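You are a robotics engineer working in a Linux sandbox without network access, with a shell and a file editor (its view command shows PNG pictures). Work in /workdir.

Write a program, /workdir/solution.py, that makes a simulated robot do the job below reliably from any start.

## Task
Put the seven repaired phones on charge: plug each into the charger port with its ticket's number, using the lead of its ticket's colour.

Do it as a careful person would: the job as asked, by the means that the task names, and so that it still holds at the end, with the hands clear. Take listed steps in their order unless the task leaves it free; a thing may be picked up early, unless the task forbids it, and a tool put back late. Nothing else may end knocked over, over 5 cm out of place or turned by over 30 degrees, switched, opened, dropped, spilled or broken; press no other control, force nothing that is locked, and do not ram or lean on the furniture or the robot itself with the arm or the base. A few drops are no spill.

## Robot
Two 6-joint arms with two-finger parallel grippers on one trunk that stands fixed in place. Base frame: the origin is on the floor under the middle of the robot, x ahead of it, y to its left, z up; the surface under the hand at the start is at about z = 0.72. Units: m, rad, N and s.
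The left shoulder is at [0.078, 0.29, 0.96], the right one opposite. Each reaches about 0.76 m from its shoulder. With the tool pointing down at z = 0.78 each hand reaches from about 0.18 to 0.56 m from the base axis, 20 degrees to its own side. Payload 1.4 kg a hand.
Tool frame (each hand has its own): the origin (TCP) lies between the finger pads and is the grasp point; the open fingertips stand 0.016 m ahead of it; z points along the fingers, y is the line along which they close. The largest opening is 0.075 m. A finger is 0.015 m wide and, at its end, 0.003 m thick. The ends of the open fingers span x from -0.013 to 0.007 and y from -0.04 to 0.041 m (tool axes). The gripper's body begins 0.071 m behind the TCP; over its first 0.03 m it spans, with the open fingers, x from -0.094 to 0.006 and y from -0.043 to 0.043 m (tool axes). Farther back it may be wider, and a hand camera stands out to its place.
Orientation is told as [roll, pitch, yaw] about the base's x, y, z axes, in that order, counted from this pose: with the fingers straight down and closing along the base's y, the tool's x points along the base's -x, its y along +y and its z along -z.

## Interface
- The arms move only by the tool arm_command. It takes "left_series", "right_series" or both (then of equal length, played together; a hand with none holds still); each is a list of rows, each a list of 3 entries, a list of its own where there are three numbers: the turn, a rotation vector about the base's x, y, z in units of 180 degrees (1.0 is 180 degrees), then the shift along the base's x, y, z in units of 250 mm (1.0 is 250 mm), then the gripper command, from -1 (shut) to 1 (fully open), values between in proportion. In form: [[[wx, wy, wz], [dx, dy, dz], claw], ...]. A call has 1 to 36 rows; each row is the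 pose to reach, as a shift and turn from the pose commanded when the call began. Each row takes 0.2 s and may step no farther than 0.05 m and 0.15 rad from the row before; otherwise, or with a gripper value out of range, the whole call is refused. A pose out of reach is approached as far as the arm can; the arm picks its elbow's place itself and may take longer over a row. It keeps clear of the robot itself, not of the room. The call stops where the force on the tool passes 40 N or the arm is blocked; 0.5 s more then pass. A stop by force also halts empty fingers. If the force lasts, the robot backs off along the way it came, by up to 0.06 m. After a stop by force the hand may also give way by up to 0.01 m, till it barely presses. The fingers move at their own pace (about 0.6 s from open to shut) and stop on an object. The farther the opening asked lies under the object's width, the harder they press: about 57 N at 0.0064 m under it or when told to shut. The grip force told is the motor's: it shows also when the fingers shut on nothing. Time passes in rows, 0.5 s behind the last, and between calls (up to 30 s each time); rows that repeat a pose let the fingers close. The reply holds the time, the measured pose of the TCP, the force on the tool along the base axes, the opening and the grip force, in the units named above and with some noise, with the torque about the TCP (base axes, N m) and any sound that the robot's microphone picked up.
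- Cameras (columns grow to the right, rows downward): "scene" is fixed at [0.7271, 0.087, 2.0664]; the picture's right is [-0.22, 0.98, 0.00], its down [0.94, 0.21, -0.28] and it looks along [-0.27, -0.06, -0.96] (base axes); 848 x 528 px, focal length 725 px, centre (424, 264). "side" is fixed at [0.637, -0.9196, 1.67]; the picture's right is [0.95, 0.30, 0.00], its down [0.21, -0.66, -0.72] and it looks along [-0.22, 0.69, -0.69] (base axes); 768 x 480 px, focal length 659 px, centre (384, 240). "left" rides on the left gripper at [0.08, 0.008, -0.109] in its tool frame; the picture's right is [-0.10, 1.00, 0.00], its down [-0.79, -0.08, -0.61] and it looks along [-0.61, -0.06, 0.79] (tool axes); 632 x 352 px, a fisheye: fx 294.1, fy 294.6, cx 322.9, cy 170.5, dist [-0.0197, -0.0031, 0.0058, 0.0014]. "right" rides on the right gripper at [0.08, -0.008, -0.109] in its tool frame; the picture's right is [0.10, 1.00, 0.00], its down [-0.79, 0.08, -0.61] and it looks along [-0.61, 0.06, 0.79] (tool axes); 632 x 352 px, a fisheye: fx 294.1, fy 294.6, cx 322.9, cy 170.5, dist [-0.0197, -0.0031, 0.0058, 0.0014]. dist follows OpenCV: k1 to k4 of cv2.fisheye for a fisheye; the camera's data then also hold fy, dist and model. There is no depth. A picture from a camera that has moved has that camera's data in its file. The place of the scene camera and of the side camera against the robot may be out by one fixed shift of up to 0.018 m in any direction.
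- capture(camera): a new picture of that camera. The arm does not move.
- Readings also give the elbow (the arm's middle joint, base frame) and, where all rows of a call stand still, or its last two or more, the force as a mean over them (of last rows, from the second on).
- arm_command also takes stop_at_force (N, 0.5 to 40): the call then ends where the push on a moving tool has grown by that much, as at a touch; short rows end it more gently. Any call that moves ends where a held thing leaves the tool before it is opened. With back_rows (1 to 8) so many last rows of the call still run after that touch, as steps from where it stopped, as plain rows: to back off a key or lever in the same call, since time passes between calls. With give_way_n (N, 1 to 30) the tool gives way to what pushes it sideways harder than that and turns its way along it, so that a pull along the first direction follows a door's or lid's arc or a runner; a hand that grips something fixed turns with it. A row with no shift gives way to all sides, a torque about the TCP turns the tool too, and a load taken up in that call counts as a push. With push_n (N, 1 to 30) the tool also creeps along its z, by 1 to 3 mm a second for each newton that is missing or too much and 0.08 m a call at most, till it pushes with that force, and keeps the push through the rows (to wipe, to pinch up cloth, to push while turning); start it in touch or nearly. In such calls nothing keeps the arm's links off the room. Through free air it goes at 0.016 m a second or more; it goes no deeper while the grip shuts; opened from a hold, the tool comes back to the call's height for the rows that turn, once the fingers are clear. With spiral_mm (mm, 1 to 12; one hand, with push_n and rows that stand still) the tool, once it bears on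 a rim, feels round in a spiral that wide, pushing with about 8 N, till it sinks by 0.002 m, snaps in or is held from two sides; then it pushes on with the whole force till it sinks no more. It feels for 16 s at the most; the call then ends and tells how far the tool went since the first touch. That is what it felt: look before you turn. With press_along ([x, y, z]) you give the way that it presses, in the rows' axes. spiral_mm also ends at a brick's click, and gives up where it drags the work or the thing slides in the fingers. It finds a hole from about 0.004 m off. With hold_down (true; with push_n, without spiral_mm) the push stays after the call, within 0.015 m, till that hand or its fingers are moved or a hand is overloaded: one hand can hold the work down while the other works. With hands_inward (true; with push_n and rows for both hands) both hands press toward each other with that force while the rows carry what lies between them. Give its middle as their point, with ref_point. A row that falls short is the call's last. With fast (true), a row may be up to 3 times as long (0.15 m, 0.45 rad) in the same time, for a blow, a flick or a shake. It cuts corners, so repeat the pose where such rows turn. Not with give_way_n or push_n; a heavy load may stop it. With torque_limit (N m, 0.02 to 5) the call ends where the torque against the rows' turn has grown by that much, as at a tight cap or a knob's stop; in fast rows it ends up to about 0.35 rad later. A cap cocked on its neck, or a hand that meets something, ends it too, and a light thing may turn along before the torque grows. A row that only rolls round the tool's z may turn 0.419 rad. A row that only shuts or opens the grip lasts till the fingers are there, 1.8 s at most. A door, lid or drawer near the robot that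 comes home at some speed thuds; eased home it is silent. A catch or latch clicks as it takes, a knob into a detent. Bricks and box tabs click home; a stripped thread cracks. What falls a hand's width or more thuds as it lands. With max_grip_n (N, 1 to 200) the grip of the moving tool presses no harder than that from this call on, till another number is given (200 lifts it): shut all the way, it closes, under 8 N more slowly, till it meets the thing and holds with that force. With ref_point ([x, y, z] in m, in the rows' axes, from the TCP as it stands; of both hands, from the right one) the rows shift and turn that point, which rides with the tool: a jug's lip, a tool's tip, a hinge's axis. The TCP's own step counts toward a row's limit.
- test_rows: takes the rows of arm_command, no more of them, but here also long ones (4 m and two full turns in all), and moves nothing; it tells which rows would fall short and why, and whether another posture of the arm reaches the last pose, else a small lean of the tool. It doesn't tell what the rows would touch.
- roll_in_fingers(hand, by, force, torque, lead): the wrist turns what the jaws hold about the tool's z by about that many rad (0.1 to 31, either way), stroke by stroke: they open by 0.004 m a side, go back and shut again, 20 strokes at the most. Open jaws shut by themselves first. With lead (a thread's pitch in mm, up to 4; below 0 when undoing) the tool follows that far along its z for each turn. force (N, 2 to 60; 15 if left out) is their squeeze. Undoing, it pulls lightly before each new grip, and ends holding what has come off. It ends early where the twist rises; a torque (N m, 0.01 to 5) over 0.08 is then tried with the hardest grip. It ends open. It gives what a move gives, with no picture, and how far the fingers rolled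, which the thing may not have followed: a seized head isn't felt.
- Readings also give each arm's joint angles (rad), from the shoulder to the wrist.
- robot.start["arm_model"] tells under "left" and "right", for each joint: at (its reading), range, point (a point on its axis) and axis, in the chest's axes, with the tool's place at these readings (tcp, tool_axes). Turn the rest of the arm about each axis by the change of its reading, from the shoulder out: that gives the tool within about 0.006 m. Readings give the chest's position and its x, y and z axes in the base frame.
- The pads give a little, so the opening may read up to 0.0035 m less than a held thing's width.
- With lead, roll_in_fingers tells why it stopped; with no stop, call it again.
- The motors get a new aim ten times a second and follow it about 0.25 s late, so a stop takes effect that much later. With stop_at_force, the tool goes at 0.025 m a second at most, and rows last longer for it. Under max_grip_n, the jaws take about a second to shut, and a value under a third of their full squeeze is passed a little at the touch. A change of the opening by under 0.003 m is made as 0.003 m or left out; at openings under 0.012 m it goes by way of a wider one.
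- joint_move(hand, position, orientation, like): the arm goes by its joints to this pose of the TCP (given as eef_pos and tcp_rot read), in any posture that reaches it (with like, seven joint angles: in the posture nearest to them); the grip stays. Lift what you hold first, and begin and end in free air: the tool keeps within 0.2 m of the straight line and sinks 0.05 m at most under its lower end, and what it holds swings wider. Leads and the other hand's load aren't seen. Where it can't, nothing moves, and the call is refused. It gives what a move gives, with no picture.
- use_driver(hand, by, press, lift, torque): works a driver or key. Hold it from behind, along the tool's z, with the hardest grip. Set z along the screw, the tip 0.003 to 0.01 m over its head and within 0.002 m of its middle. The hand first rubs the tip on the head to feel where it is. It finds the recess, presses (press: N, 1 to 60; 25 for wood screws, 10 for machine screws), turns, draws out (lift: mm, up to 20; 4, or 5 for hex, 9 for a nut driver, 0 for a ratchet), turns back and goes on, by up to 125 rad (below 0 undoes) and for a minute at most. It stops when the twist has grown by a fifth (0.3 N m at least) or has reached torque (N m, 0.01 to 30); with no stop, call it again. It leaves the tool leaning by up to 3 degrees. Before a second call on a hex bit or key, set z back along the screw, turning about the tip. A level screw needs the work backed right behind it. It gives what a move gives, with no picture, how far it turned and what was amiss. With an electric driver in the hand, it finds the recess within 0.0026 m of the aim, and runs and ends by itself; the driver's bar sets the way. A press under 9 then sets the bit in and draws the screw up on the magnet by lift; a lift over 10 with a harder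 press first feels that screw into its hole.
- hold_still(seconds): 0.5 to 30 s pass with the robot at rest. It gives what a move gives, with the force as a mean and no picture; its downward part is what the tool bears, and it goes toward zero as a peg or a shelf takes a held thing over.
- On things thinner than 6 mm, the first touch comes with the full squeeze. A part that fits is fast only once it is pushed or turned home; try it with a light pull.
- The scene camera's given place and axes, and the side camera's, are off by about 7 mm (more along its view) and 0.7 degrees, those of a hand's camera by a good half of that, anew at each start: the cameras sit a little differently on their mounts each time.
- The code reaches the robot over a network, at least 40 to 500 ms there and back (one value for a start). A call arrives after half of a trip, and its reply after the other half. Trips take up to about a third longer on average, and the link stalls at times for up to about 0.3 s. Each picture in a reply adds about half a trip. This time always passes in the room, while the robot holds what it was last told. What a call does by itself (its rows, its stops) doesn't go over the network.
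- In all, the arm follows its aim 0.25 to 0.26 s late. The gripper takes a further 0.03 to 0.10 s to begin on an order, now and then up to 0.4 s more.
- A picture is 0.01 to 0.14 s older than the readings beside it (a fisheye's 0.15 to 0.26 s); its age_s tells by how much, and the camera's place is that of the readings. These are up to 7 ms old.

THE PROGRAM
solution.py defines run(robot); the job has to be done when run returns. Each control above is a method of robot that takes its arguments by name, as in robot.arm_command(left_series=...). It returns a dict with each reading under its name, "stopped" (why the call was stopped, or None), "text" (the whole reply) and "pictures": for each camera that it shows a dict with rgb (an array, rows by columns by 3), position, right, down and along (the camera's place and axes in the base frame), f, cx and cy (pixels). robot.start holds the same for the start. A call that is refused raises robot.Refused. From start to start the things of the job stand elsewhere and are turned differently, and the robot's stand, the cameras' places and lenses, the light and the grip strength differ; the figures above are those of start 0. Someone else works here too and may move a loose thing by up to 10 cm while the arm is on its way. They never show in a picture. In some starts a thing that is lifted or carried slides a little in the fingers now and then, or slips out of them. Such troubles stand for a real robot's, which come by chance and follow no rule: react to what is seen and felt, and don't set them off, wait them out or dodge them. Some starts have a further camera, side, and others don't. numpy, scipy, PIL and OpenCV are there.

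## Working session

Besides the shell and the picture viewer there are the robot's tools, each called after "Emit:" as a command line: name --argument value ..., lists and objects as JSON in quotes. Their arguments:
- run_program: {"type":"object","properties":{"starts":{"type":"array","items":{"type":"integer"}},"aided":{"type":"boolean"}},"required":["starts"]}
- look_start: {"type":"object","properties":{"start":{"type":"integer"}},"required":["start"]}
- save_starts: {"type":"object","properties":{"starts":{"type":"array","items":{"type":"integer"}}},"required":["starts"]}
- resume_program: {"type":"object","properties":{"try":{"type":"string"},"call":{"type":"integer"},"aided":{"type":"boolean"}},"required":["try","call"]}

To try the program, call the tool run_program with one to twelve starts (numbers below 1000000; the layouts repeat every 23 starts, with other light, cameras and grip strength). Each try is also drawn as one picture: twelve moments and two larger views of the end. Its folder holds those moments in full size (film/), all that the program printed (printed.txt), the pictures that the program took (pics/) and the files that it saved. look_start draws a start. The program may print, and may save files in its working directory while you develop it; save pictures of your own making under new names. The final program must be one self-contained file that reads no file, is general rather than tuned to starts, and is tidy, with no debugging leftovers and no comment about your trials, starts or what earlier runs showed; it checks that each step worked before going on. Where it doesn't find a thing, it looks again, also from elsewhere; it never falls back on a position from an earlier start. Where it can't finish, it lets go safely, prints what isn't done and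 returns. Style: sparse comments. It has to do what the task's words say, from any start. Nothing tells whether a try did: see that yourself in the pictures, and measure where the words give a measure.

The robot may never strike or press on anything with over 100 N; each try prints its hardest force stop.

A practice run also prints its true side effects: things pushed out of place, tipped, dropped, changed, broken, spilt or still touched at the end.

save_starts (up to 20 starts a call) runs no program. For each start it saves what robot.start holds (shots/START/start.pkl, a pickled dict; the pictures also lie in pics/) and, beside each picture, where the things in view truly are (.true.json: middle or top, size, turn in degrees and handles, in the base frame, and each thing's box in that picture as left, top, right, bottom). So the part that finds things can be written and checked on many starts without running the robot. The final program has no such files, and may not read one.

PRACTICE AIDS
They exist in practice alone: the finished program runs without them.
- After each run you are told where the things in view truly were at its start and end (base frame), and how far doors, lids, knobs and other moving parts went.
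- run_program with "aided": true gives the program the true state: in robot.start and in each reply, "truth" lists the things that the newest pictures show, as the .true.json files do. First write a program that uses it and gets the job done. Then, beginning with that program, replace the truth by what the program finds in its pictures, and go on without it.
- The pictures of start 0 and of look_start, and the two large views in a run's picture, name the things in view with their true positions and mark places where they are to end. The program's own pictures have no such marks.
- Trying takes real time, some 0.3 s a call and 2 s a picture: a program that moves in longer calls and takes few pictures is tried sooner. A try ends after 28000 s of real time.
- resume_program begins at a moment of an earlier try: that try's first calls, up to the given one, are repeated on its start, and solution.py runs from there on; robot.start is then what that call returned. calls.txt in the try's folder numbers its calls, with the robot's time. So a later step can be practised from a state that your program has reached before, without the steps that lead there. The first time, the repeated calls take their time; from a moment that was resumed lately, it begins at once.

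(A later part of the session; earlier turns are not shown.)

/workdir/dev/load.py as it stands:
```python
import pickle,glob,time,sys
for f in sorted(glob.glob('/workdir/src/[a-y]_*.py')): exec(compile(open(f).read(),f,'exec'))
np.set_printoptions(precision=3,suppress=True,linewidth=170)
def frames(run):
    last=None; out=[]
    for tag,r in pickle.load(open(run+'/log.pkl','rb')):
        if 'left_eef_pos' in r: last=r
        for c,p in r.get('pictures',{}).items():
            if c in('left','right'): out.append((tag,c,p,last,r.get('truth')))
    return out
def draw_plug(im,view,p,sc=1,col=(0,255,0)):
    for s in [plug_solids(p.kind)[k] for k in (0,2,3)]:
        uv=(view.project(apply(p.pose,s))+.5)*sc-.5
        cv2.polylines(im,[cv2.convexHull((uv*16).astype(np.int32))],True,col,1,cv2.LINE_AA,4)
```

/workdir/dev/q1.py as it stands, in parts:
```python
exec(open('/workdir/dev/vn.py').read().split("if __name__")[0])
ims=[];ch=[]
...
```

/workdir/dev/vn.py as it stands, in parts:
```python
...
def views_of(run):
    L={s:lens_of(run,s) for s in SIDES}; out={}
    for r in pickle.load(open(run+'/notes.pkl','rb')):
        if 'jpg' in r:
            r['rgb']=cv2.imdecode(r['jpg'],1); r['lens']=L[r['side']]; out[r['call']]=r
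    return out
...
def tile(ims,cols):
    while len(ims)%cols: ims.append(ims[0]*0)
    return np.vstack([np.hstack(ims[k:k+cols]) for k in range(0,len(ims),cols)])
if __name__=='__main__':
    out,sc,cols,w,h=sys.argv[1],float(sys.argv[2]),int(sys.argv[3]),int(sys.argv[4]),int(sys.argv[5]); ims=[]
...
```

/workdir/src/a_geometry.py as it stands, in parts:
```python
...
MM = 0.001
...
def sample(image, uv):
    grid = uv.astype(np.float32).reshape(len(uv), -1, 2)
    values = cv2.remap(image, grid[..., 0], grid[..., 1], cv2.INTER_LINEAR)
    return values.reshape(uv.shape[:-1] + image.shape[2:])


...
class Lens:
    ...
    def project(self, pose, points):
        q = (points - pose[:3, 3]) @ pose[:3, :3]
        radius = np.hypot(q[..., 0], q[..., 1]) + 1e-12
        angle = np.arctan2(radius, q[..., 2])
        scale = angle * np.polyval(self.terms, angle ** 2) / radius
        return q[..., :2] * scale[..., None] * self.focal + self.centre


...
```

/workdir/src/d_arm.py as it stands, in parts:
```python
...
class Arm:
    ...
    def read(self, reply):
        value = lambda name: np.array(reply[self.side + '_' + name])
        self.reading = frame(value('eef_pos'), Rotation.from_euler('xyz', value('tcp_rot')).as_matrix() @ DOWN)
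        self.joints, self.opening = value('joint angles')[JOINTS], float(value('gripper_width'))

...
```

Emit:
run_program --starts '[0,5,10]' --aided true

```text
start 0: the program ran to its end; ended at 1259 s after 590 calls; force stops 0; side effects: none; picture: runs/015_start0/film.png
truly, at the start (base frame, m): green lead middle [0.288, 0.076, 0.723]; wide green plug middle [0.422, 0.114, 0.724], turned -84.0 degrees; narrow green plug middle [0.404, 0.071, 0.723], turned -79.0 degrees; red lead middle [0.22, 0.374, 0.722]; wide red plug middle [0.358, 0.35, 0.724], turned -112.0 degrees; narrow red plug middle [0.318, 0.309, 0.724], turned -98.0 degrees; white lead middle [0.3, -0.048, 0.723]; wide white plug middle [0.419, -0.081, 0.724], turned -115.0 degrees; narrow white plug middle [0.407, -0.126, 0.723], turned -119.0 degrees; purple lead middle [0.265, -0.359, 0.722]; wide purple plug middle [0.383, -0.308, 0.724], turned -77.0 degrees; narrow purple plug middle [0.394, -0.355, 0.723], turned -77.0 degrees; yellow lead middle [0.309, -0.175, 0.722]; wide yellow plug middle [0.438, -0.183, 0.724], turned -104.0 degrees; narrow yellow plug middle [0.426, -0.229, 0.723], turned -104.0 degrees; blue lead middle [0.286, 0.268, 0.723]
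truly, at the end (base frame, m): green lead middle [0.433, -0.139, 0.733]; wide green plug middle [0.466, 0.023, 0.726], turned -59.0 degrees; narrow green plug middle [0.479, -0.092, 0.724], turned -13.0 degrees; red lead middle [0.41, 0.104, 0.739]; wide red plug middle [0.479, -0.035, 0.753], turned -90.0 degrees; narrow red plug middle [0.479, 0.258, 0.746], turned -90.0 degrees; white lead middle [0.411, -0.166, 0.734]; wide white plug middle [0.492, -0.128, 0.726], turned 161.0 degrees; narrow white plug middle [0.464, -0.012, 0.725], turned 152.0 degrees; purple lead middle [0.417, 0.06, 0.745]; wide purple plug middle [0.478, -0.091, 0.753], turned -91.0 degrees; narrow purple plug middle [0.479, 0.093, 0.746], turned -90.0 degrees; yellow lead middle [0.364, -0.148, 0.727]; wide yellow plug middle [0.478, -0.063, 0.753], turned -92.0 degrees; narrow yellow plug middle [0.478, -0.221, 0.745], turned -89.0 degrees; blue lead middle [0.413, -0.007, 0.729]
Not done: the narrow plug of the green lead is not in its port.
Not done: the narrow plug of the blue lead is not in its port.
Not done: the wide plug of the white lead is not in its port.
Not done: the narrow plug of the white lead is not in its port.
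real 1659 s

start 5: the program ran to its end; ended at 838 s after 405 calls; force stops 0; side effects: none; picture: runs/015_start5/film.png
truly, at the start (base frame, m): green lead middle [0.233, 0.157, 0.722]; wide green plug middle [0.354, 0.2, 0.724], turned -81.0 degrees; narrow green plug middle [0.362, 0.153, 0.723], turned -81.0 degrees; red lead middle [0.233, 0.454, 0.722]; wide red plug middle [0.361, 0.446, 0.724], turned -104.0 degrees; narrow red plug middle [0.35, 0.4, 0.723], turned -104.0 degrees; white lead middle [0.278, -0.059, 0.722]; wide white plug middle [0.387, 0.011, 0.724], turned -68.0 degrees; narrow white plug middle [0.405, -0.033, 0.723], turned -68.0 degrees; purple lead middle [0.294, -0.245, 0.723]; wide purple plug middle [0.416, -0.207, 0.724], turned -84.0 degrees; narrow purple plug middle [0.424, -0.255, 0.723], turned -84.0 degrees; yellow lead middle [0.274, -0.161, 0.723]; wide yellow plug middle [0.394, -0.098, 0.724], turned -72.0 degrees; narrow yellow plug middle [0.397, -0.149, 0.723], turned -73.0 degrees; blue lead middle [0.31, 0.309, 0.722]
truly, at the end (base frame, m): green lead middle [0.4, 0.275, 0.742]; wide green plug middle [0.478, 0.121, 0.753], turned -90.0 degrees; narrow green plug middle [0.479, 0.44, 0.746], turned -90.0 degrees; red lead middle [0.384, 0.216, 0.747]; wide red plug middle [0.479, 0.065, 0.753], turned -90.0 degrees; narrow red plug middle [0.479, 0.358, 0.746], turned -90.0 degrees; white lead middle [0.367, 0.091, 0.734]; wide white plug middle [0.478, 0.093, 0.753], turned -90.0 degrees; narrow white plug middle [0.402, 0.224, 0.725], turned -26.0 degrees; purple lead middle [0.389, 0.072, 0.738]; wide purple plug middle [0.478, 0.009, 0.753], turned -90.0 degrees; narrow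 purple plug middle [0.479, 0.193, 0.746], turned -89.0 degrees; yellow lead middle [0.373, 0.003, 0.733]; wide yellow plug middle [0.478, 0.037, 0.753], turned -90.0 degrees; narrow yellow plug middle [0.479, -0.12, 0.746], turned -90.0 degrees; blue lead middle [0.358, -0.03, 0.741]
Not done: the narrow plug of the blue lead is not in its port.
real 1005 s

start 10: the program ran to its end; ended at 968 s after 410 calls; force stops 4, the hardest at 40 N; side effects: none; picture: runs/015_start10/film.png
truly, at the start (base frame, m): green lead middle [0.302, 0.093, 0.722]; wide green plug middle [0.425, 0.134, 0.724], turned -82.0 degrees; narrow green plug middle [0.431, 0.087, 0.723], turned -82.0 degrees; red lead middle [0.303, 0.311, 0.723]; wide red plug middle [0.41, 0.381, 0.724], turned -62.0 degrees; narrow red plug middle [0.43, 0.337, 0.723], turned -71.0 degrees; white lead middle [0.283, -0.123, 0.723]; wide white plug middle [0.402, -0.076, 0.725], turned -79.0 degrees; narrow white plug middle [0.413, -0.122, 0.723], turned -80.0 degrees; purple lead middle [0.323, -0.291, 0.722]; wide purple plug middle [0.452, -0.299, 0.724], turned -104.0 degrees; narrow purple plug middle [0.441, -0.346, 0.723], turned -104.0 degrees; yellow lead middle [0.273, -0.158, 0.723]; wide yellow plug middle [0.403, -0.177, 0.724], turned -100.0 degrees; narrow yellow plug middle [0.383, -0.219, 0.723], turned -108.0 degrees; blue lead middle [0.285, 0.229, 0.722]
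truly, at the end (base frame, m): green lead middle [0.336, 0.09, 0.727]; wide green plug middle [0.478, 0.071, 0.753], turned -90.0 degrees; narrow green plug middle [0.431, 0.097, 0.723], turned -74.0 degrees; red lead middle [0.405, 0.164, 0.738]; wide red plug middle [0.478, 0.015, 0.753], turned -90.0 degrees; narrow red plug middle [0.479, 0.308, 0.746], turned -90.0 degrees; white lead middle [0.383, 0.104, 0.735]; wide white plug middle [0.478, 0.043, 0.753], turned -90.0 degrees; narrow white plug middle [0.479, 0.226, 0.746], turned -89.0 degrees; purple lead middle [0.377, 0.038, 0.741]; wide purple plug middle [0.478, -0.041, 0.753], turned -90.0 degrees; narrow purple plug middle [0.477, 0.144, 0.747], turned -89.0 degrees; yellow lead middle [0.375, -0.041, 0.735]; wide yellow plug middle [0.478, -0.013, 0.753], turned -90.0 degrees; narrow yellow plug middle [0.479, -0.17, 0.746], turned -90.0 degrees; blue lead middle [0.355, -0.168, 0.733]
Not done: the narrow plug of the green lead is not in its port.
Not done: the wide plug of the orange lead is not in its port.
Not done: the narrow plug of the orange lead is not in its port.
real 1028 s
```

```bash
cd /workdir; cat > dev/sm.py <<'EOF'
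# compact story of a run: one line per advance
import sys,re
for run in sys.argv[1:]:
    print('#',run); cur=None
    def flush():
        if cur: print(cur['h'],'tries',cur['n'],' '.join(cur['x']))
    for l in open(run+'/notes.txt'):
        l=l.strip(); w=l.split()
        if w[1]=='==': flush(); cur=dict(h=' '.join([w[0]]+w[3:]).replace('False','F').replace('True','T'),n=0,x=[])
        elif cur is None: continue
        elif w[1]=='try': cur['n']+=1
        elif w[1]=='!!': cur['x'].append('!!%s %s'%(w[0],' '.join(w[5:])))
        elif w[1]=='STOP': cur['x'].append('STOP(%s %s)'%(w[0],' '.join(w[3:9])))
        elif w[1]=='heard:': cur['x'].append('<'+' '.join(w[2:])+'>')
        elif w[1]=='moved': cur['x'].append('moved')
        elif w[1]=='put': cur['x'].append('put'+re.sub(r'\s+',' ',l[l.index('['):l.index(']')+1]))
        elif w[1]=='touchdown' and not l.split('(')[1].startswith('0,'): cur['x'].append('rake'+l.split('(')[1].split(',')[0])
    flush()
EOF
python3 dev/sm.py runs/015_start5 runs/015_start10
```

```text
# runs/015_start5
18 orange wide left 25 F T tries 1 <snap>
37 orange narrow left 25 F F tries 0 moved
39 orange narrow right 25 F T tries 1 <snap>
58 green narrow left 25 F T tries 2 <snap>
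78 green wide left 25 F T tries 0 moved
80 green wide left 25 F T tries 3 <snap>
100 white narrow left 25 F T tries 1 <snap>
118 white wide left 25 F T tries 0 moved
120 white wide left 25 F T tries 1 <snap>
138 purple wide right 25 F T tries 0 !!146 the fingers did not close on it alone
148 purple wide right 25 F T tries 0 !!155 it sits badly in the fingers
157 purple wide right 25 F T tries 1 <snap>
177 purple narrow right 25 F F tries 0 moved
179 purple narrow right 25 F F tries 0 put[-85. 60.]
193 purple narrow left 25 F T tries 0 moved
196 purple narrow left 25 F T tries 1 <snap>
214 yellow wide right 25 F T tries 0 moved
217 yellow wide right 25 F T tries 0 rake-12 !!225 it sits badly in the fingers
227 yellow wide right 25 F T tries 2 <snap>
248 yellow narrow right 12 F F tries 0 moved
250 yellow narrow right 0 F F tries 0 put[ -85. -165.]
264 yellow narrow right 25 F T tries 0 moved
266 yellow narrow right 25 F T tries 1 <snap>
284 blue wide left 25 F T tries 2 rake-16 <snap>
308 blue narrow left 25 F F tries 0 moved
310 blue narrow left 25 F F tries 0 <pop> put[ -85. -180.]
324 blue narrow right 25 F T tries 0 STOP(325 None ["left hand out of reach,) STOP(326 None ['right hand out of reach,) !!326 the right arm was stopped on its way STOP(327 None ["left hand out of reach,) STOP(328 None ['right hand out of reach,)
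329 blue narrow right 25 F T tries 0 STOP(330 None ['left hand out of reach,) STOP(331 None ['right hand out of reach,) !!331 the right arm was stopped on its way STOP(332 None ['left hand out of reach,) STOP(333 None ['right hand out of reach,)
334 blue narrow right 25 F T tries 0 STOP(335 None ['left hand out of reach,) STOP(336 None ['right hand out of reach,) !!336 the right arm was stopped on its way STOP(337 None ['left hand out of reach,) STOP(338 None ['right hand out of reach,)
339 blue narrow right 25 F T tries 0 STOP(340 None ['left hand out of reach,) STOP(341 None ['right hand out of reach,) !!341 the right arm was stopped on its way STOP(342 None ['left hand out of reach,) STOP(343 None ['right hand out of reach,)
344 blue narrow right 25 F T tries 0 STOP(345 None ['left hand out of reach,) STOP(346 None ['right hand out of reach,) !!346 the right arm was stopped on its way STOP(347 None ['left hand out of reach,) STOP(348 None ['right hand out of reach,)
349 blue narrow right 25 F T tries 0 STOP(350 None ['left hand out of reach,) STOP(351 None ['right hand out of reach,) !!351 the right arm was stopped on its way STOP(352 None ['left hand out of reach,) STOP(353 None ['right hand out of reach,)
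354 blue narrow right 25 F T tries 0 STOP(355 None ['left hand out of reach,) STOP(356 None ['right hand out of reach,) !!356 the right arm was stopped on its way
356 red narrow left 25 F T tries 1 <snap>
375 red wide left 25 F T tries 2 <snap>
# runs/015_start10
18 white narrow left 25 F T tries 1 <snap>
37 white wide right 25 F T tries 0 moved
40 white wide left 25 F T tries 1 rake8 <snap>
59 orange wide right 25 F T tries 0 moved !!62 it lies out of reach !!62 it lies out of reach !!62 it lies out of reach !!62 it lies out of reach !!62 it lies out of reach !!62 it lies out of reach !!62 it lies out of reach !!62 it lies out of reach !!62 it lies out of reach !!62 it lies out of reach !!62 it lies out of reach !!62 it lies out of reach !!62 it lies out of reach !!62 it lies out of reach
62 yellow wide right 25 F T tries 0 moved
64 yellow wide right 25 F T tries 0 moved
66 yellow wide left 25 F T tries 1 <snap>
85 yellow narrow right 25 F T tries 1 <snap>
104 blue narrow left 25 F F tries 0 put[-85. -60.]
119 blue wide left 25 F F tries 0 moved
121 blue wide left 25 F F tries 0 put[-85. -15.]
135 blue narrow right 25 F T tries 1 <snap>
154 blue wide right 25 F T tries 0 moved
156 blue wide right 25 F T tries 1 <snap>
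174 red wide left 25 F T tries 2 <snap>
195 red narrow left 25 F T tries 0 moved
197 red narrow left 25 F T tries 1 <snap>
215 green narrow left 25 F T tries 0 rake12 !!223 it sits badly in the fingers
225 green narrow left 25 F T tries 0 rake12 !!233 it sits badly in the fingers
235 green narrow left 25 F T tries 0 rake12 !!243 it sits badly in the fingers
245 green narrow left 25 F T tries 0 rake12 !!253 it sits badly in the fingers
255 green narrow left 25 F T tries 0 rake12 !!263 it sits badly in the fingers
265 green narrow left 25 F T tries 0 rake12 !!273 it sits badly in the fingers
275 green narrow left 25 F T tries 0 rake12 !!283 it sits badly in the fingers
285 green wide left 25 F T tries 3 rake-12 <snap>
308 purple wide right 25 F T tries 2 <snap>
329 purple narrow right 25 F F tries 0 moved
331 purple narrow right 25 F F tries 0 put[-115. 150.]
345 purple narrow left 25 F T tries 0 moved
348 purple narrow left 25 F T tries 9 STOP(376 stopped in row 11 (left hand):) STOP(380 stopped in row 10 (left hand):) STOP(384 stopped in row 10 (left hand):) STOP(388 stopped in row 9 (left hand):) STOP(392 stopped in row 10 (left hand):) STOP(396 stopped in row 11 (left hand):)
```

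```bash
cd /workdir; python3 dev/sm.py runs/015_start0; ls runs/015_start0/film | tr '\n' ' '
```

```text
# runs/015_start0
18 orange wide right 25 F T tries 1 <snap>
36 orange narrow right 25 F T tries 0 moved
38 orange narrow right 25 F T tries 10 <snap>
69 green narrow left 25 F T tries 0 !!72 it is not where it was
74 green narrow right 25 F F tries 0 !!82 it sits badly in the fingers
84 green wide right 25 F T tries 1 <snap>
102 green narrow right 25 F F tries 0 !!104 it is not where it was
106 green narrow right 25 F F tries 0 !!108 it is not where it was
110 green narrow right 25 F F tries 0 !!112 it is not where it was
114 green narrow right 25 F F tries 0 !!116 it is not where it was
118 green narrow right 25 F F tries 0 !!120 it is not where it was
120 white narrow left 25 F T tries 0 !!123 it is not where it was
126 white narrow right 25 F F tries 0 moved
128 white wide right 25 F T tries 0 !!130 it is not where it was
132 white wide right -10 F F tries 0 moved
134 white wide left 25 F T tries 0 moved
137 white wide right 25 F T tries 0 !!140 it is not where it was
144 white wide right 25 F T tries 0 !!146 it is not where it was
148 white wide right 25 F T tries 0 !!150 it is not where it was
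152 white wide right 25 F T tries 0 !!154 it is not where it was
156 white wide right 25 F T tries 0 !!158 it is not where it was
160 white wide right 25 F T tries 0 !!162 it is not where it was
162 white narrow right 25 T F tries 0 !!164 it is not where it was
166 white narrow right 25 F F tries 0 moved
168 white narrow right 25 F F tries 0 moved
170 white narrow right 25 F F tries 0 moved
172 white narrow right 25 F F tries 0 moved
174 white narrow right 25 F F tries 0 moved
176 white narrow right 25 F F tries 0 moved
178 white narrow right 25 F F tries 0 moved
180 white narrow right 25 F F tries 0 moved
182 white narrow right 25 F F tries 0 moved
184 white narrow right 25 F F tries 0 moved
186 white narrow right 25 F F tries 0 rake-28 !!192 the fingers did not close on it alone
194 white narrow right 25 F F tries 0 moved
196 white narrow right 25 F F tries 0 !!198 it is not where it was
200 white narrow right 25 F F tries 0 moved
202 white narrow right 25 F F tries 0 !!204 it is not where it was
206 white narrow right 25 F F tries 0 moved
208 white narrow right 25 F F tries 0 !!210 it is not where it was
212 white narrow right 25 F F tries 0 moved
214 white narrow right 25 F F tries 0 !!216 it is not where it was
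216 yellow wide right 25 F T tries 0 rake4 !!223 the fingers did not close on it alone
225 yellow wide right 25 F T tries 0 moved
227 yellow narrow right 25 F T tries 0 rake-16 !!234 it sits badly in the fingers <thud>
236 yellow narrow right 25 F T tries 0 rake-16 !!243 it sits badly in the fingers
245 yellow wide right 25 F T tries 2 <snap>
265 yellow narrow right 25 F T tries 0 rake-32 !!272 the fingers did not close on it alone
274 yellow narrow right 25 F T tries 0 rake-12 !!282 it sits badly in the fingers
284 yellow narrow right 25 F T tries 1 <snap>
302 purple wide right 25 F T tries 1 <snap>
320 purple narrow right 25 F F tries 0 moved
322 purple narrow right 25 F F tries 0 put[-85. 150.]
336 purple narrow left 25 F T tries 0 moved
339 purple narrow left 25 F T tries 1 <snap>
357 blue narrow left 25 F F tries 0 put[-115. 0.]
371 blue wide left 25 F F tries 0 moved
373 blue wide left 25 F F tries 0 put[-100. -105.]
387 blue narrow right 25 F T tries 0 STOP(388 None ["left hand out of reach,) STOP(389 None ['right hand out of reach,) !!389 the right arm was stopped on its way
392 blue narrow right 25 F T tries 0 rake-28 !!400 the fingers did not close on it alone
402 blue narrow right 25 F T tries 0 rake-12 !!410 it sits badly in the fingers
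412 blue narrow right 25 F T tries 0 rake-24 !!419 the fingers did not close on it alone
421 blue narrow right 25 F T tries 0 rake-20 !!427 the fingers did not close on it alone
429 blue narrow right 25 F T tries 0 rake-20 !!436 the fingers did not close on it alone
438 blue narrow right 25 F T tries 0 !!440 it is not where it was
440 blue wide right 25 F T tries 1 <snap>
459 red wide left 25 F F tries 0 moved
462 red wide left 25 F F tries 0 put[-70. 45.]
476 red narrow left 12 F F tries 0 !!478 it is not where it was
480 red narrow left 25 F T tries 0 rake8 !!488 it sits badly in the fingers
490 red narrow left 25 F T tries 0 rake8 !!498 it sits badly in the fingers
500 red narrow left 25 F T tries 0 rake12 !!508 it sits badly in the fingers
510 red narrow left 25 F T tries 0 rake8 !!518 it sits badly in the fingers
520 red narrow left 25 F T tries 0 rake8 !!528 it sits badly in the fingers
530 red narrow left 25 F T tries 1 rake8 <snap>
549 red wide left 25 F T tries 0 moved
551 red wide left 25 F T tries 0 rake-12 !!558 it sits badly in the fingers
560 red wide left 25 F T tries 1 rake12 <pop> <snap>
00_0s.png 01_44s.png 02_87s.png 03_134s.png 04_196s.png 05_286s.png 06_446s.png 07_613s.png 08_801s.png 09_936s.png 10_1096s.png 11_1259s.png 
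```

```bash
cd /workdir; python3 -c "
import cv2;print(cv2.imread('runs/015_start0/film/00_0s.png').shape,cv2.imread('runs/015_start0/film.png').shape)"
```

```text
(400, 640, 3) (1000, 1280, 3)
```

View /workdir/runs/015_start5/film.png

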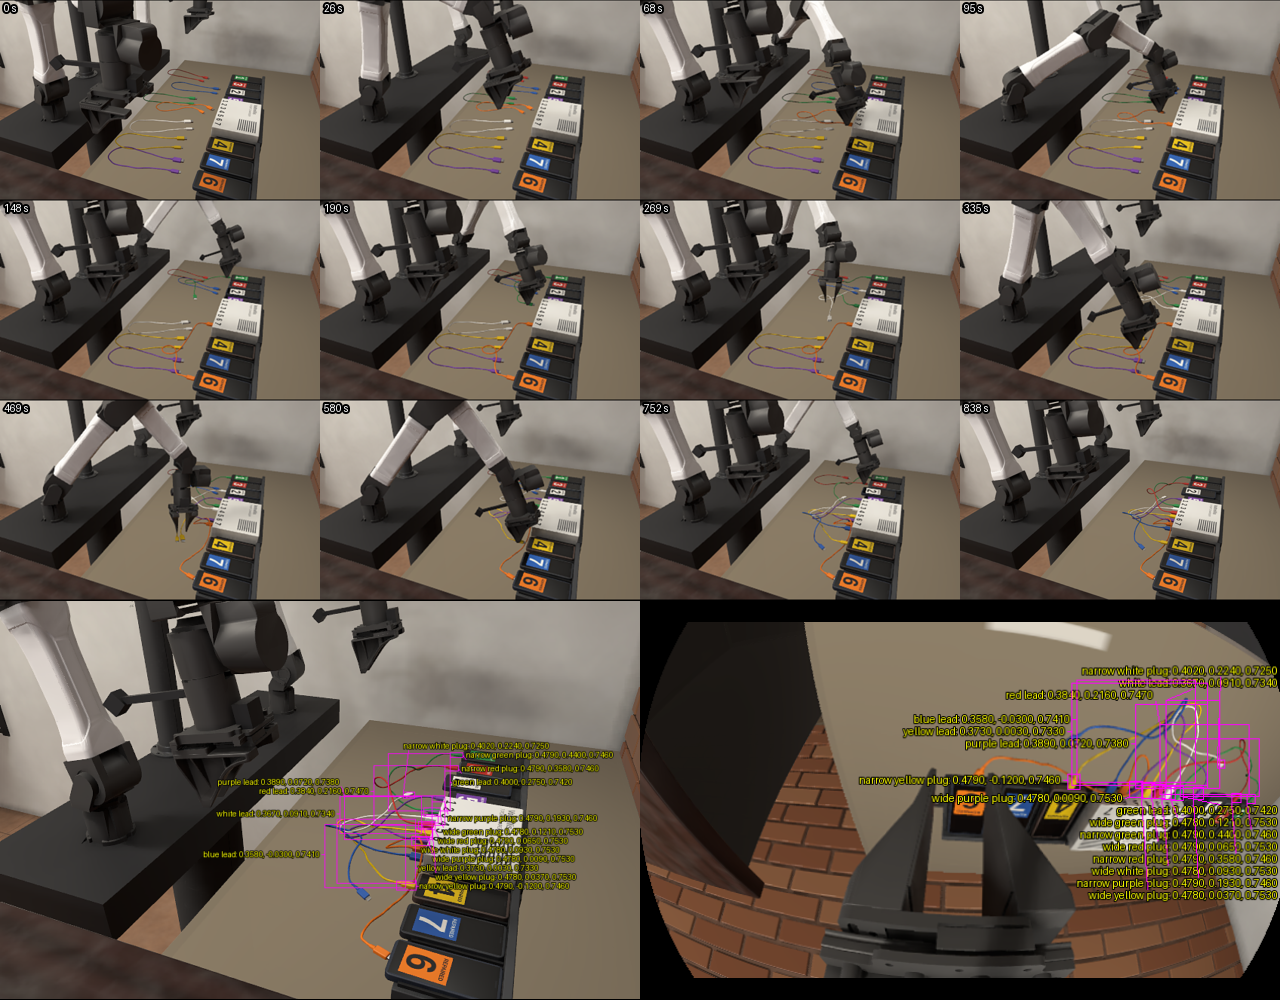

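```bash
cd /workdir; cat > dev/top.py <<'EOF'
# top.py out cols cell run calls... : looks laid on the table plane (x up, y left)
import sys
exec(open('/workdir/dev/vn.py').read().split("if __name__")[0])
def top(r,cell,z=.003,xr=(-.30,.06),yr=(-.42,.50)):
    x,y=np.meshgrid(np.arange(xr[1],xr[0],-cell),np.arange(yr[1],yr[0],-cell),indexing='ij')
    im=sample(r['rgb'][...,::-1].copy(),r['lens'].project(r['pose'],np.dstack([x,y,0*x+z])))
    cv2.putText(im,str(r['call']),(3,14),0,.5,(0,255,255),1); return im
if __name__=='__main__':
    ims=[]
    for a in sys.argv[4:]:
        if a.startswith('runs'): V=views_of(a); continue
        ims.append(top(V[int(a)],float(sys.argv[3])*MM))
    cv2.imwrite(sys.argv[1],tile(ims,int(sys.argv[2])))
EOF
cat > dev/raw.py <<'EOF'
# raw.py out cols scale run calls... : whole looks, turned so that the rack is on top
import sys
exec(open('/workdir/dev/vn.py').read().split("if __name__")[0])
ims=[]
for a in sys.argv[4:]:
    if a.startswith('runs'): V=views_of(a); continue
    c=min(V,key=lambda k:abs(k-int(a))); im=cv2.resize(V[c]['rgb'][290::-1,-40:40:-1,::-1].copy(),None,fx=float(sys.argv[3]),fy=float(sys.argv[3]),interpolation=cv2.INTER_AREA)
    cv2.putText(im,str(c),(3,14),0,.5,(0,255,255),1); ims.append(im)
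cv2.imwrite(sys.argv[1],tile(ims,int(sys.argv[2])))
EOF
python3 dev/raw.py v/a.png 3 0.95 runs/015_start5 37 39 60 80 102 120 140 179 217 250 286 310 && echo ok; grep -E "plug " runs/015_start5/notes.txt | awk '$1>=18' | cut -c1-70 | sed 's/mm//' | awk '{$1=$1};1' | cut -d' ' -f1,3-8 | tr '\n' ';'
```

```text
ok
18 green wide [-136.5 163.6] 8.759 0.01436;18 green narrow [-127.9 116.4] 7.753 0.01907;18 yellow wide [ -97.2 -135.2] 18.11;18 yellow narrow [ -92.1 -185.3] 16.03;18 orange wide [-46.4 106.3] -31.89 0.01133;18 orange narrow [-70.3 64.9] -31.64 0.01465;18 red wide [-129.4 408.5] -13.77 0.01061;18 red narrow [-139.8 361.7] -13.79 0.01099;18 purple wide [ -75.4 -243.5] 6.683;18 purple narrow [ -66. -290.9] 5.805;18 blue wide [-54.7 297.7] 1.596 0.01146;18 blue narrow [-52. 249.8] 0.5493 0.0119;18 white wide [-105. -25.8] 22.44 0.03052;18 white narrow [-85.7 -69.7] 22.14 0.03102;21 orange wide [-46.1 106.8] -31.38 0.01617;21 orange narrow [-70. 65.1] -32.86 0.01858;39 orange narrow [-73.3 61.8] -8.048 0.02003;42 orange narrow [-73. 61.] -7.983 0.01401;61 green wide [-136.7 162.7] 9.972 0.03558;61 green narrow [-140.5 125.9] 17.84 0.03235;80 green wide [-129.2 180.3] -69.16 0.05262;82 green wide [-127.9 180.3] -70.01 0.03128;102 white wide [-112.5 -35. ] 31.2;102 white narrow [-85.7 -70.2] 21.57 0.03715;120 white wide [-103.4 -2.3] -77.06 0.09788;122 white wide [-103.2 -0.2] -74.63 0.03411;141 purple wide [ -75.3 -243.1] 6.05;141 purple narrow [ -66. -290.6] 5.328;150 purple wide [ -73.7 -243.5] 5.015;150 purple narrow [ -66.1 -290.6] 5.037;159 purple wide [ -71.2 -244.6] 3.163;159 purple narrow [ -66. -290.6] 5.465;179 purple narrow [ -63.9 -290.7] -20.73;181 purple narrow [ -63.9 -290.4] -21.54;196 purple narrow [-76.7 64.9] 40.37 0.04544;198 purple narrow [-78.1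 65.3] 37.66 0.03128;217 yellow wide [ -96.5 -132.8] -68.15;219 yellow wide [ -93.3 -131.7] -63.04;219 yellow narrow [-108.3 -144.9] -69.88 0.02006;229 yellow wide [ -94.8 -134.4] -69.97;229 yellow narrow [-111.7 -147.9] -79.08 0.01497;250 yellow narrow [-117.1 -118.5] -81.77 0.01297;252 yellow narrow [-117.6 -118.3] -81.38 0.01357;266 yellow narrow [ -78.4 -143.3] -52.96;268 yellow narrow [ -78.5 -144.1] -52.91;287 blue wide [-52.8 297.9] -11.79 0.011;287 blue narrow [-49.5 252.2] -26.92 0.01357;310 blue narrow [-24.6 233. ] 31.05;312 blue narrow [-25. 232.6] 32.79 0.009916;329 blue narrow [ -78. -179.5] -36.09;334 blue narrow [ -78. -179.6] -36.48;339 blue narrow [ -78.1 -179.5] -36.45;344 blue narrow [ -78. -179.5] -35.38;349 blue narrow [ -78. -179.6] -35.44;354 blue narrow [ -78.2 -179.5] -35.26;359 red wide [-128.9 408.2] -13.11 0.01878;359 red narrow [-139. 361.3] -14.08 0.01542;377 red wide [-126.1 409. ] -8.505;
```

View /workdir/v/a.png

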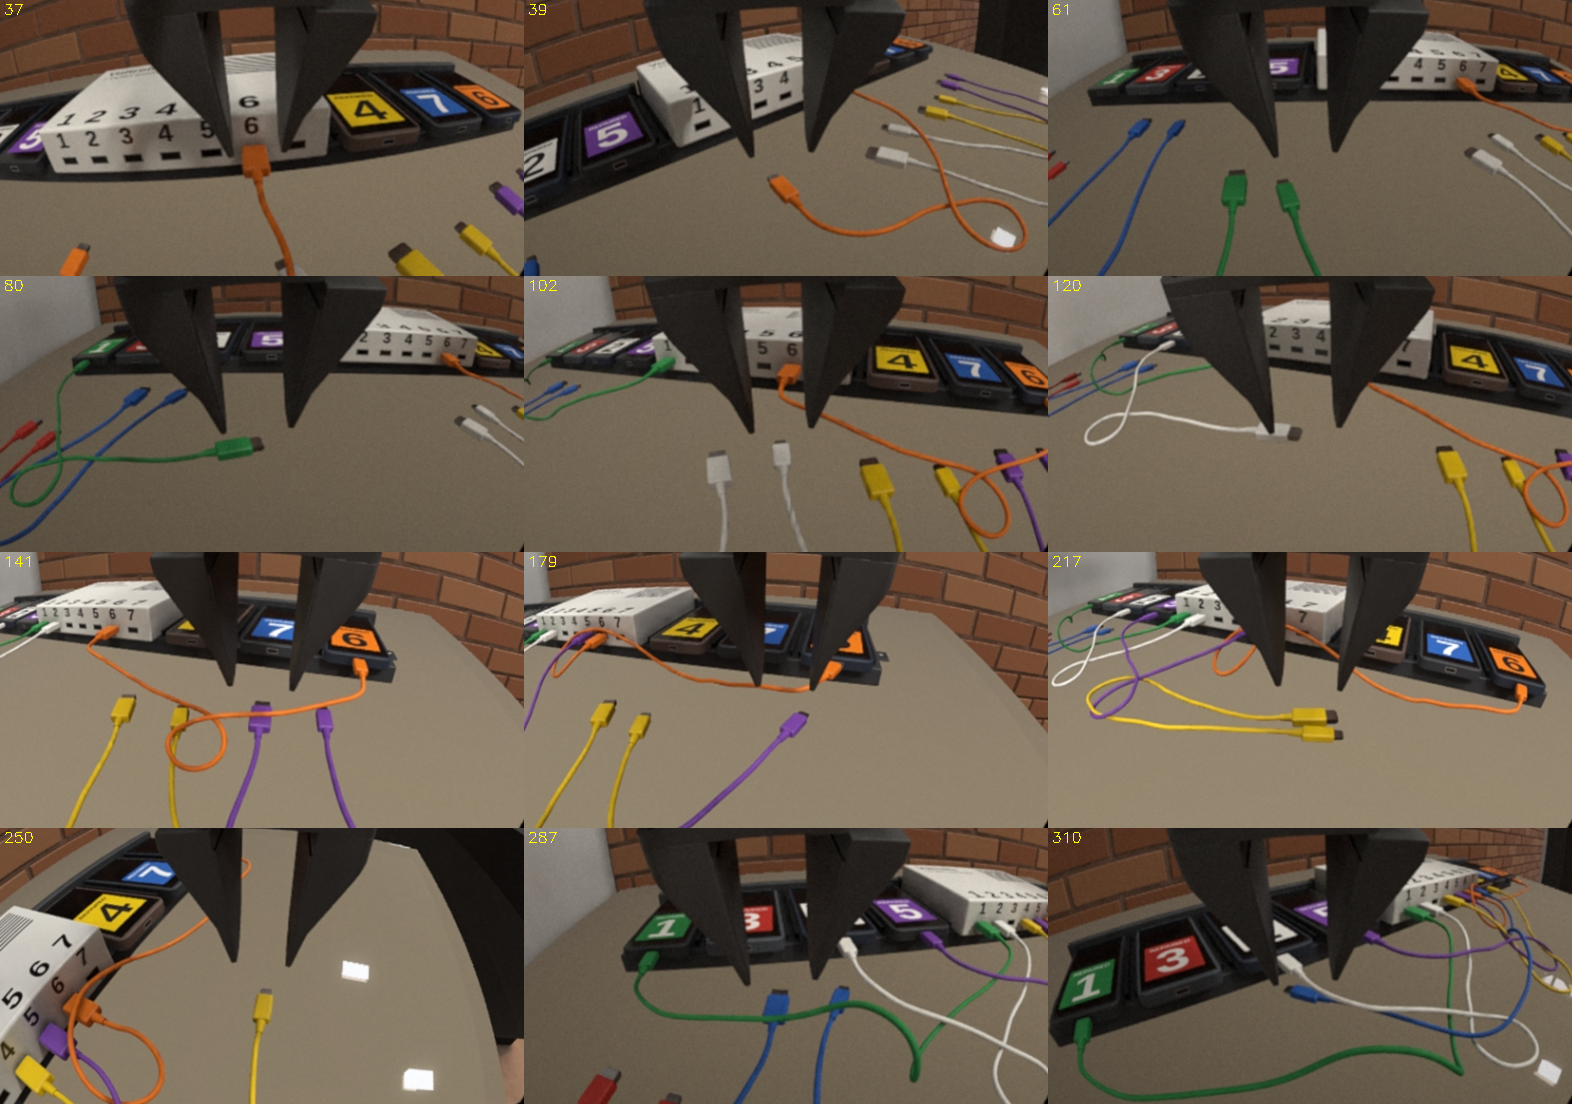

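```bash
cd /workdir; python3 dev/raw.py v/a.png 3 0.95 runs/015_start0 38 68 72 74 123 126 218 247 389 392 462 482 && echo ok; grep -E "^(7[0-9]|8[0-2]|48[0-9]|23[0-4]) (held|touchdown|down|width)" runs/015_start0/notes.txt | cut -c1-120; grep -E "^(21[5-9]|22[0-3]|15[0-5]) (held|touchdown|down|width)" runs/015_start10/notes.txt runs/015_start5/notes.txt | cut -d: -f2 | cut -c1-120
```

```text
ok
79 touchdown (0, 14, np.float32(0.0)) [np.float32(0.0), np.float32(0.0)]
80 down [ 4.58 -0.09 -1.05  0.5   0.33  2.75] 0.1327
81 width 0.0108
82 held -1.092 4.644 [ 0.1 -1.3  0. ]mm 0.3625 0.7943
231 touchdown (-16, 14, np.float32(0.0)) [np.float32(0.68), np.float32(0.56)]
232 down [-1.68  0.91  7.87 -1.73  1.16  3.88] 0.1018
233 width 0.0108
234 held 1.265 6.696 [ 0.8 -0.2  0. ]mm 0.3808 0.8063
484 touchdown (8, 8, np.float32(0.0023891565)) [np.float32(0.28), np.float32(0.18)]
486 down [ 2.39 -3.32  5.8   4.19  0.47  2.92] 0.03984
487 width 0.0108
488 held 0.1283 10.65 [-4.2 -1.3  0. ]mm 0.03881 0.7984
219 touchdown (12, 8, np.float32(0.2624876)) [np.float32(1.11), np.float32(1.05)]
221 down [ -5.69 -17.12  -4.06   7.23   0.32   2.9 ] 0.1264
222 width 0.0109
223 held -0.3181 15.48 [-5.2 -0.6  0. ]mm 0.3102 0.5937
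152 touchdown (0, 14, np.float32(0.0)) [np.float32(0.0), np.float32(0.0)]
153 down [  4.45 -12.84  -0.41   3.9    0.55   4.68] 0.0367
154 width 0.0148
155 held 2.677 6.367 [2.1 0.2 0. ]mm 0.08348 0.7698
221 touchdown (-12, 8, np.float32(0.17110218)) [np.float32(0.45), np.float32(0.24)]
223 down [ 2.01  9.87 13.81 -3.21  6.47  5.68] 0.0103
```

View /workdir/v/a.png

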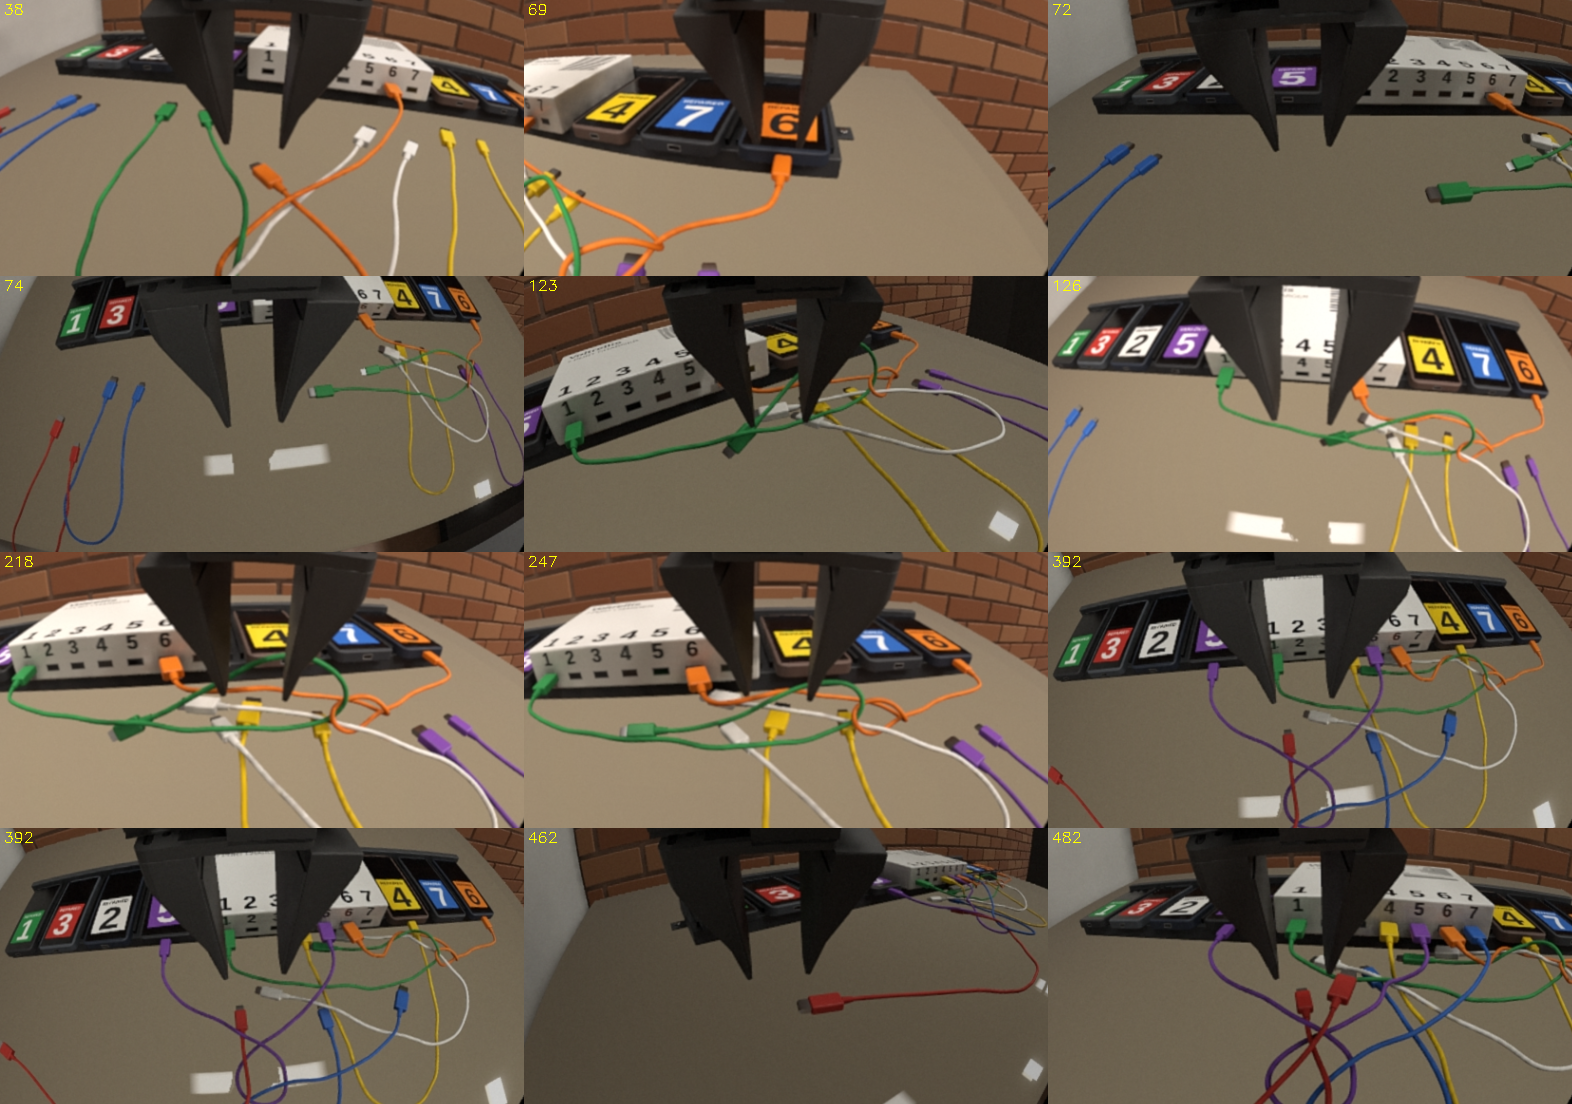

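```bash
cd /workdir; grep -E "^(18|6[0-2]) plug orange" runs/015_start10/notes.txt | cut -c1-100; awk '$1>=348 && $1<=385' runs/015_start10/notes.txt | grep -v look | cut -c1-150 | head -36;  awk '$1>=395' runs/015_start10/notes.txt | grep -v -e look -e seat | cut -c1-120; python3 dev/raw.py v/a.png 3 0.95 runs/015_start10 40 62 217 219 361 400
```

```text
18 plug orange wide [-60.8  30.3]mm 21.05 0.01608 1 2
18 plug orange narrow [-42.7 -14.1]mm 21.28 0.01419 1 2
62 plug orange wide [-7.2  9.2]mm -43.96 0.007957 0.6283 2
62 plug orange narrow [-11.7 -24.7]mm -32.27 0.01284 0.9686 2
348 plug purple narrow [-115.6  151.2]mm 64.49 0.06478 1 1
348 moved
348 == advance purple narrow left 25 False True
350 plug purple narrow [-117.8  153. ]mm 49.67 0.1129 0.9941 1
352 touchdown (0, 14, np.float32(0.0)) [np.float32(0.0), np.float32(0.0)]
353 down [  3.37  10.7  -12.29  -2.83   1.41   2.84] 0.1437
354 width 0.0109
355 held -0.416 1.892 [0.5 0.7 0. ]mm 0.1455 0.818
355 covered 0.1167 1
358 hold 0.0109 [-0.   0.  -0.1]mm 0.1622 0.8205 pitch 9.356 0.06894
359 near [-5.3 -0.4  0.2]mm
360 touch [ 3.9 -0.1  1.9]mm
361 try [3.9 0.  1.4]mm [ 5.9 -1.3  1.6]mm [ 0.   0.4 -0.9]mm
362 push 15 [ 6.  -1.1  1.6]mm
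363 push 18 [ 6.1 -0.9  1.6]mm
364 push 22 [ 7.3 -0.4  1.3]mm
365 try [3.9 0.  1.4]mm [ 6.7 -0.2  1.2]mm [ 0.   0.7 -0.8]mm
366 push 15 [ 6.8 -0.2  1.2]mm
367 push 18 [ 7.  -0.1  1.3]mm
368 push 22 [ 7.6 -0.   1.2]mm
369 try [3.9 0.  1.4]mm [7.  0.1 1.6]mm [ 0.   0.7 -0.7]mm
370 push 15 [ 6.8 -0.2  1.3]mm
371 push 18 [ 7.  -0.1  1.5]mm
372 push 22 [7.5 0.1 1.2]mm
373 try [3.9 0.9 1.4]mm [6.7 0.1 1.3]mm [ 0.   0.6 -0.5]mm
374 push 15 [7.  0.1 1.2]mm
375 push 18 [ 6.9 -0.3  1.2]mm
376 STOP left stopped in row 11 (left hand): the arm was blocked; the commanded pose is now the measured one []
376 push 22 [4.  0.1 0.9]mm
377 try [ 3.9 -0.9  1.4]mm [7.1 0.8 1.6]mm [ 0.   1.2 -0.2]mm
378 push 15 [7.4 0.9 1.3]mm
379 push 18 [8.  0.6 1.2]mm
380 STOP left stopped in row 10 (left hand): the force on the tool passed its limit at 40 N (the readings are from after the stop); the commanded pose
380 push 22 [5.6 0.3 0.7]mm
381 try [3.9 0.  2.9]mm [7.4 0.9 1.5]mm [0.  0.4 0.4]mm
382 push 15 [7.6 0.9 1.3]mm
395 push 18 [7.9 0.8 1. ]mm
396 STOP left stopped in row 11 (left hand): the arm was blocked; the commanded pose is now the measured one []
396 push 22 [ 7.1  0.9 -0.1]mm
```

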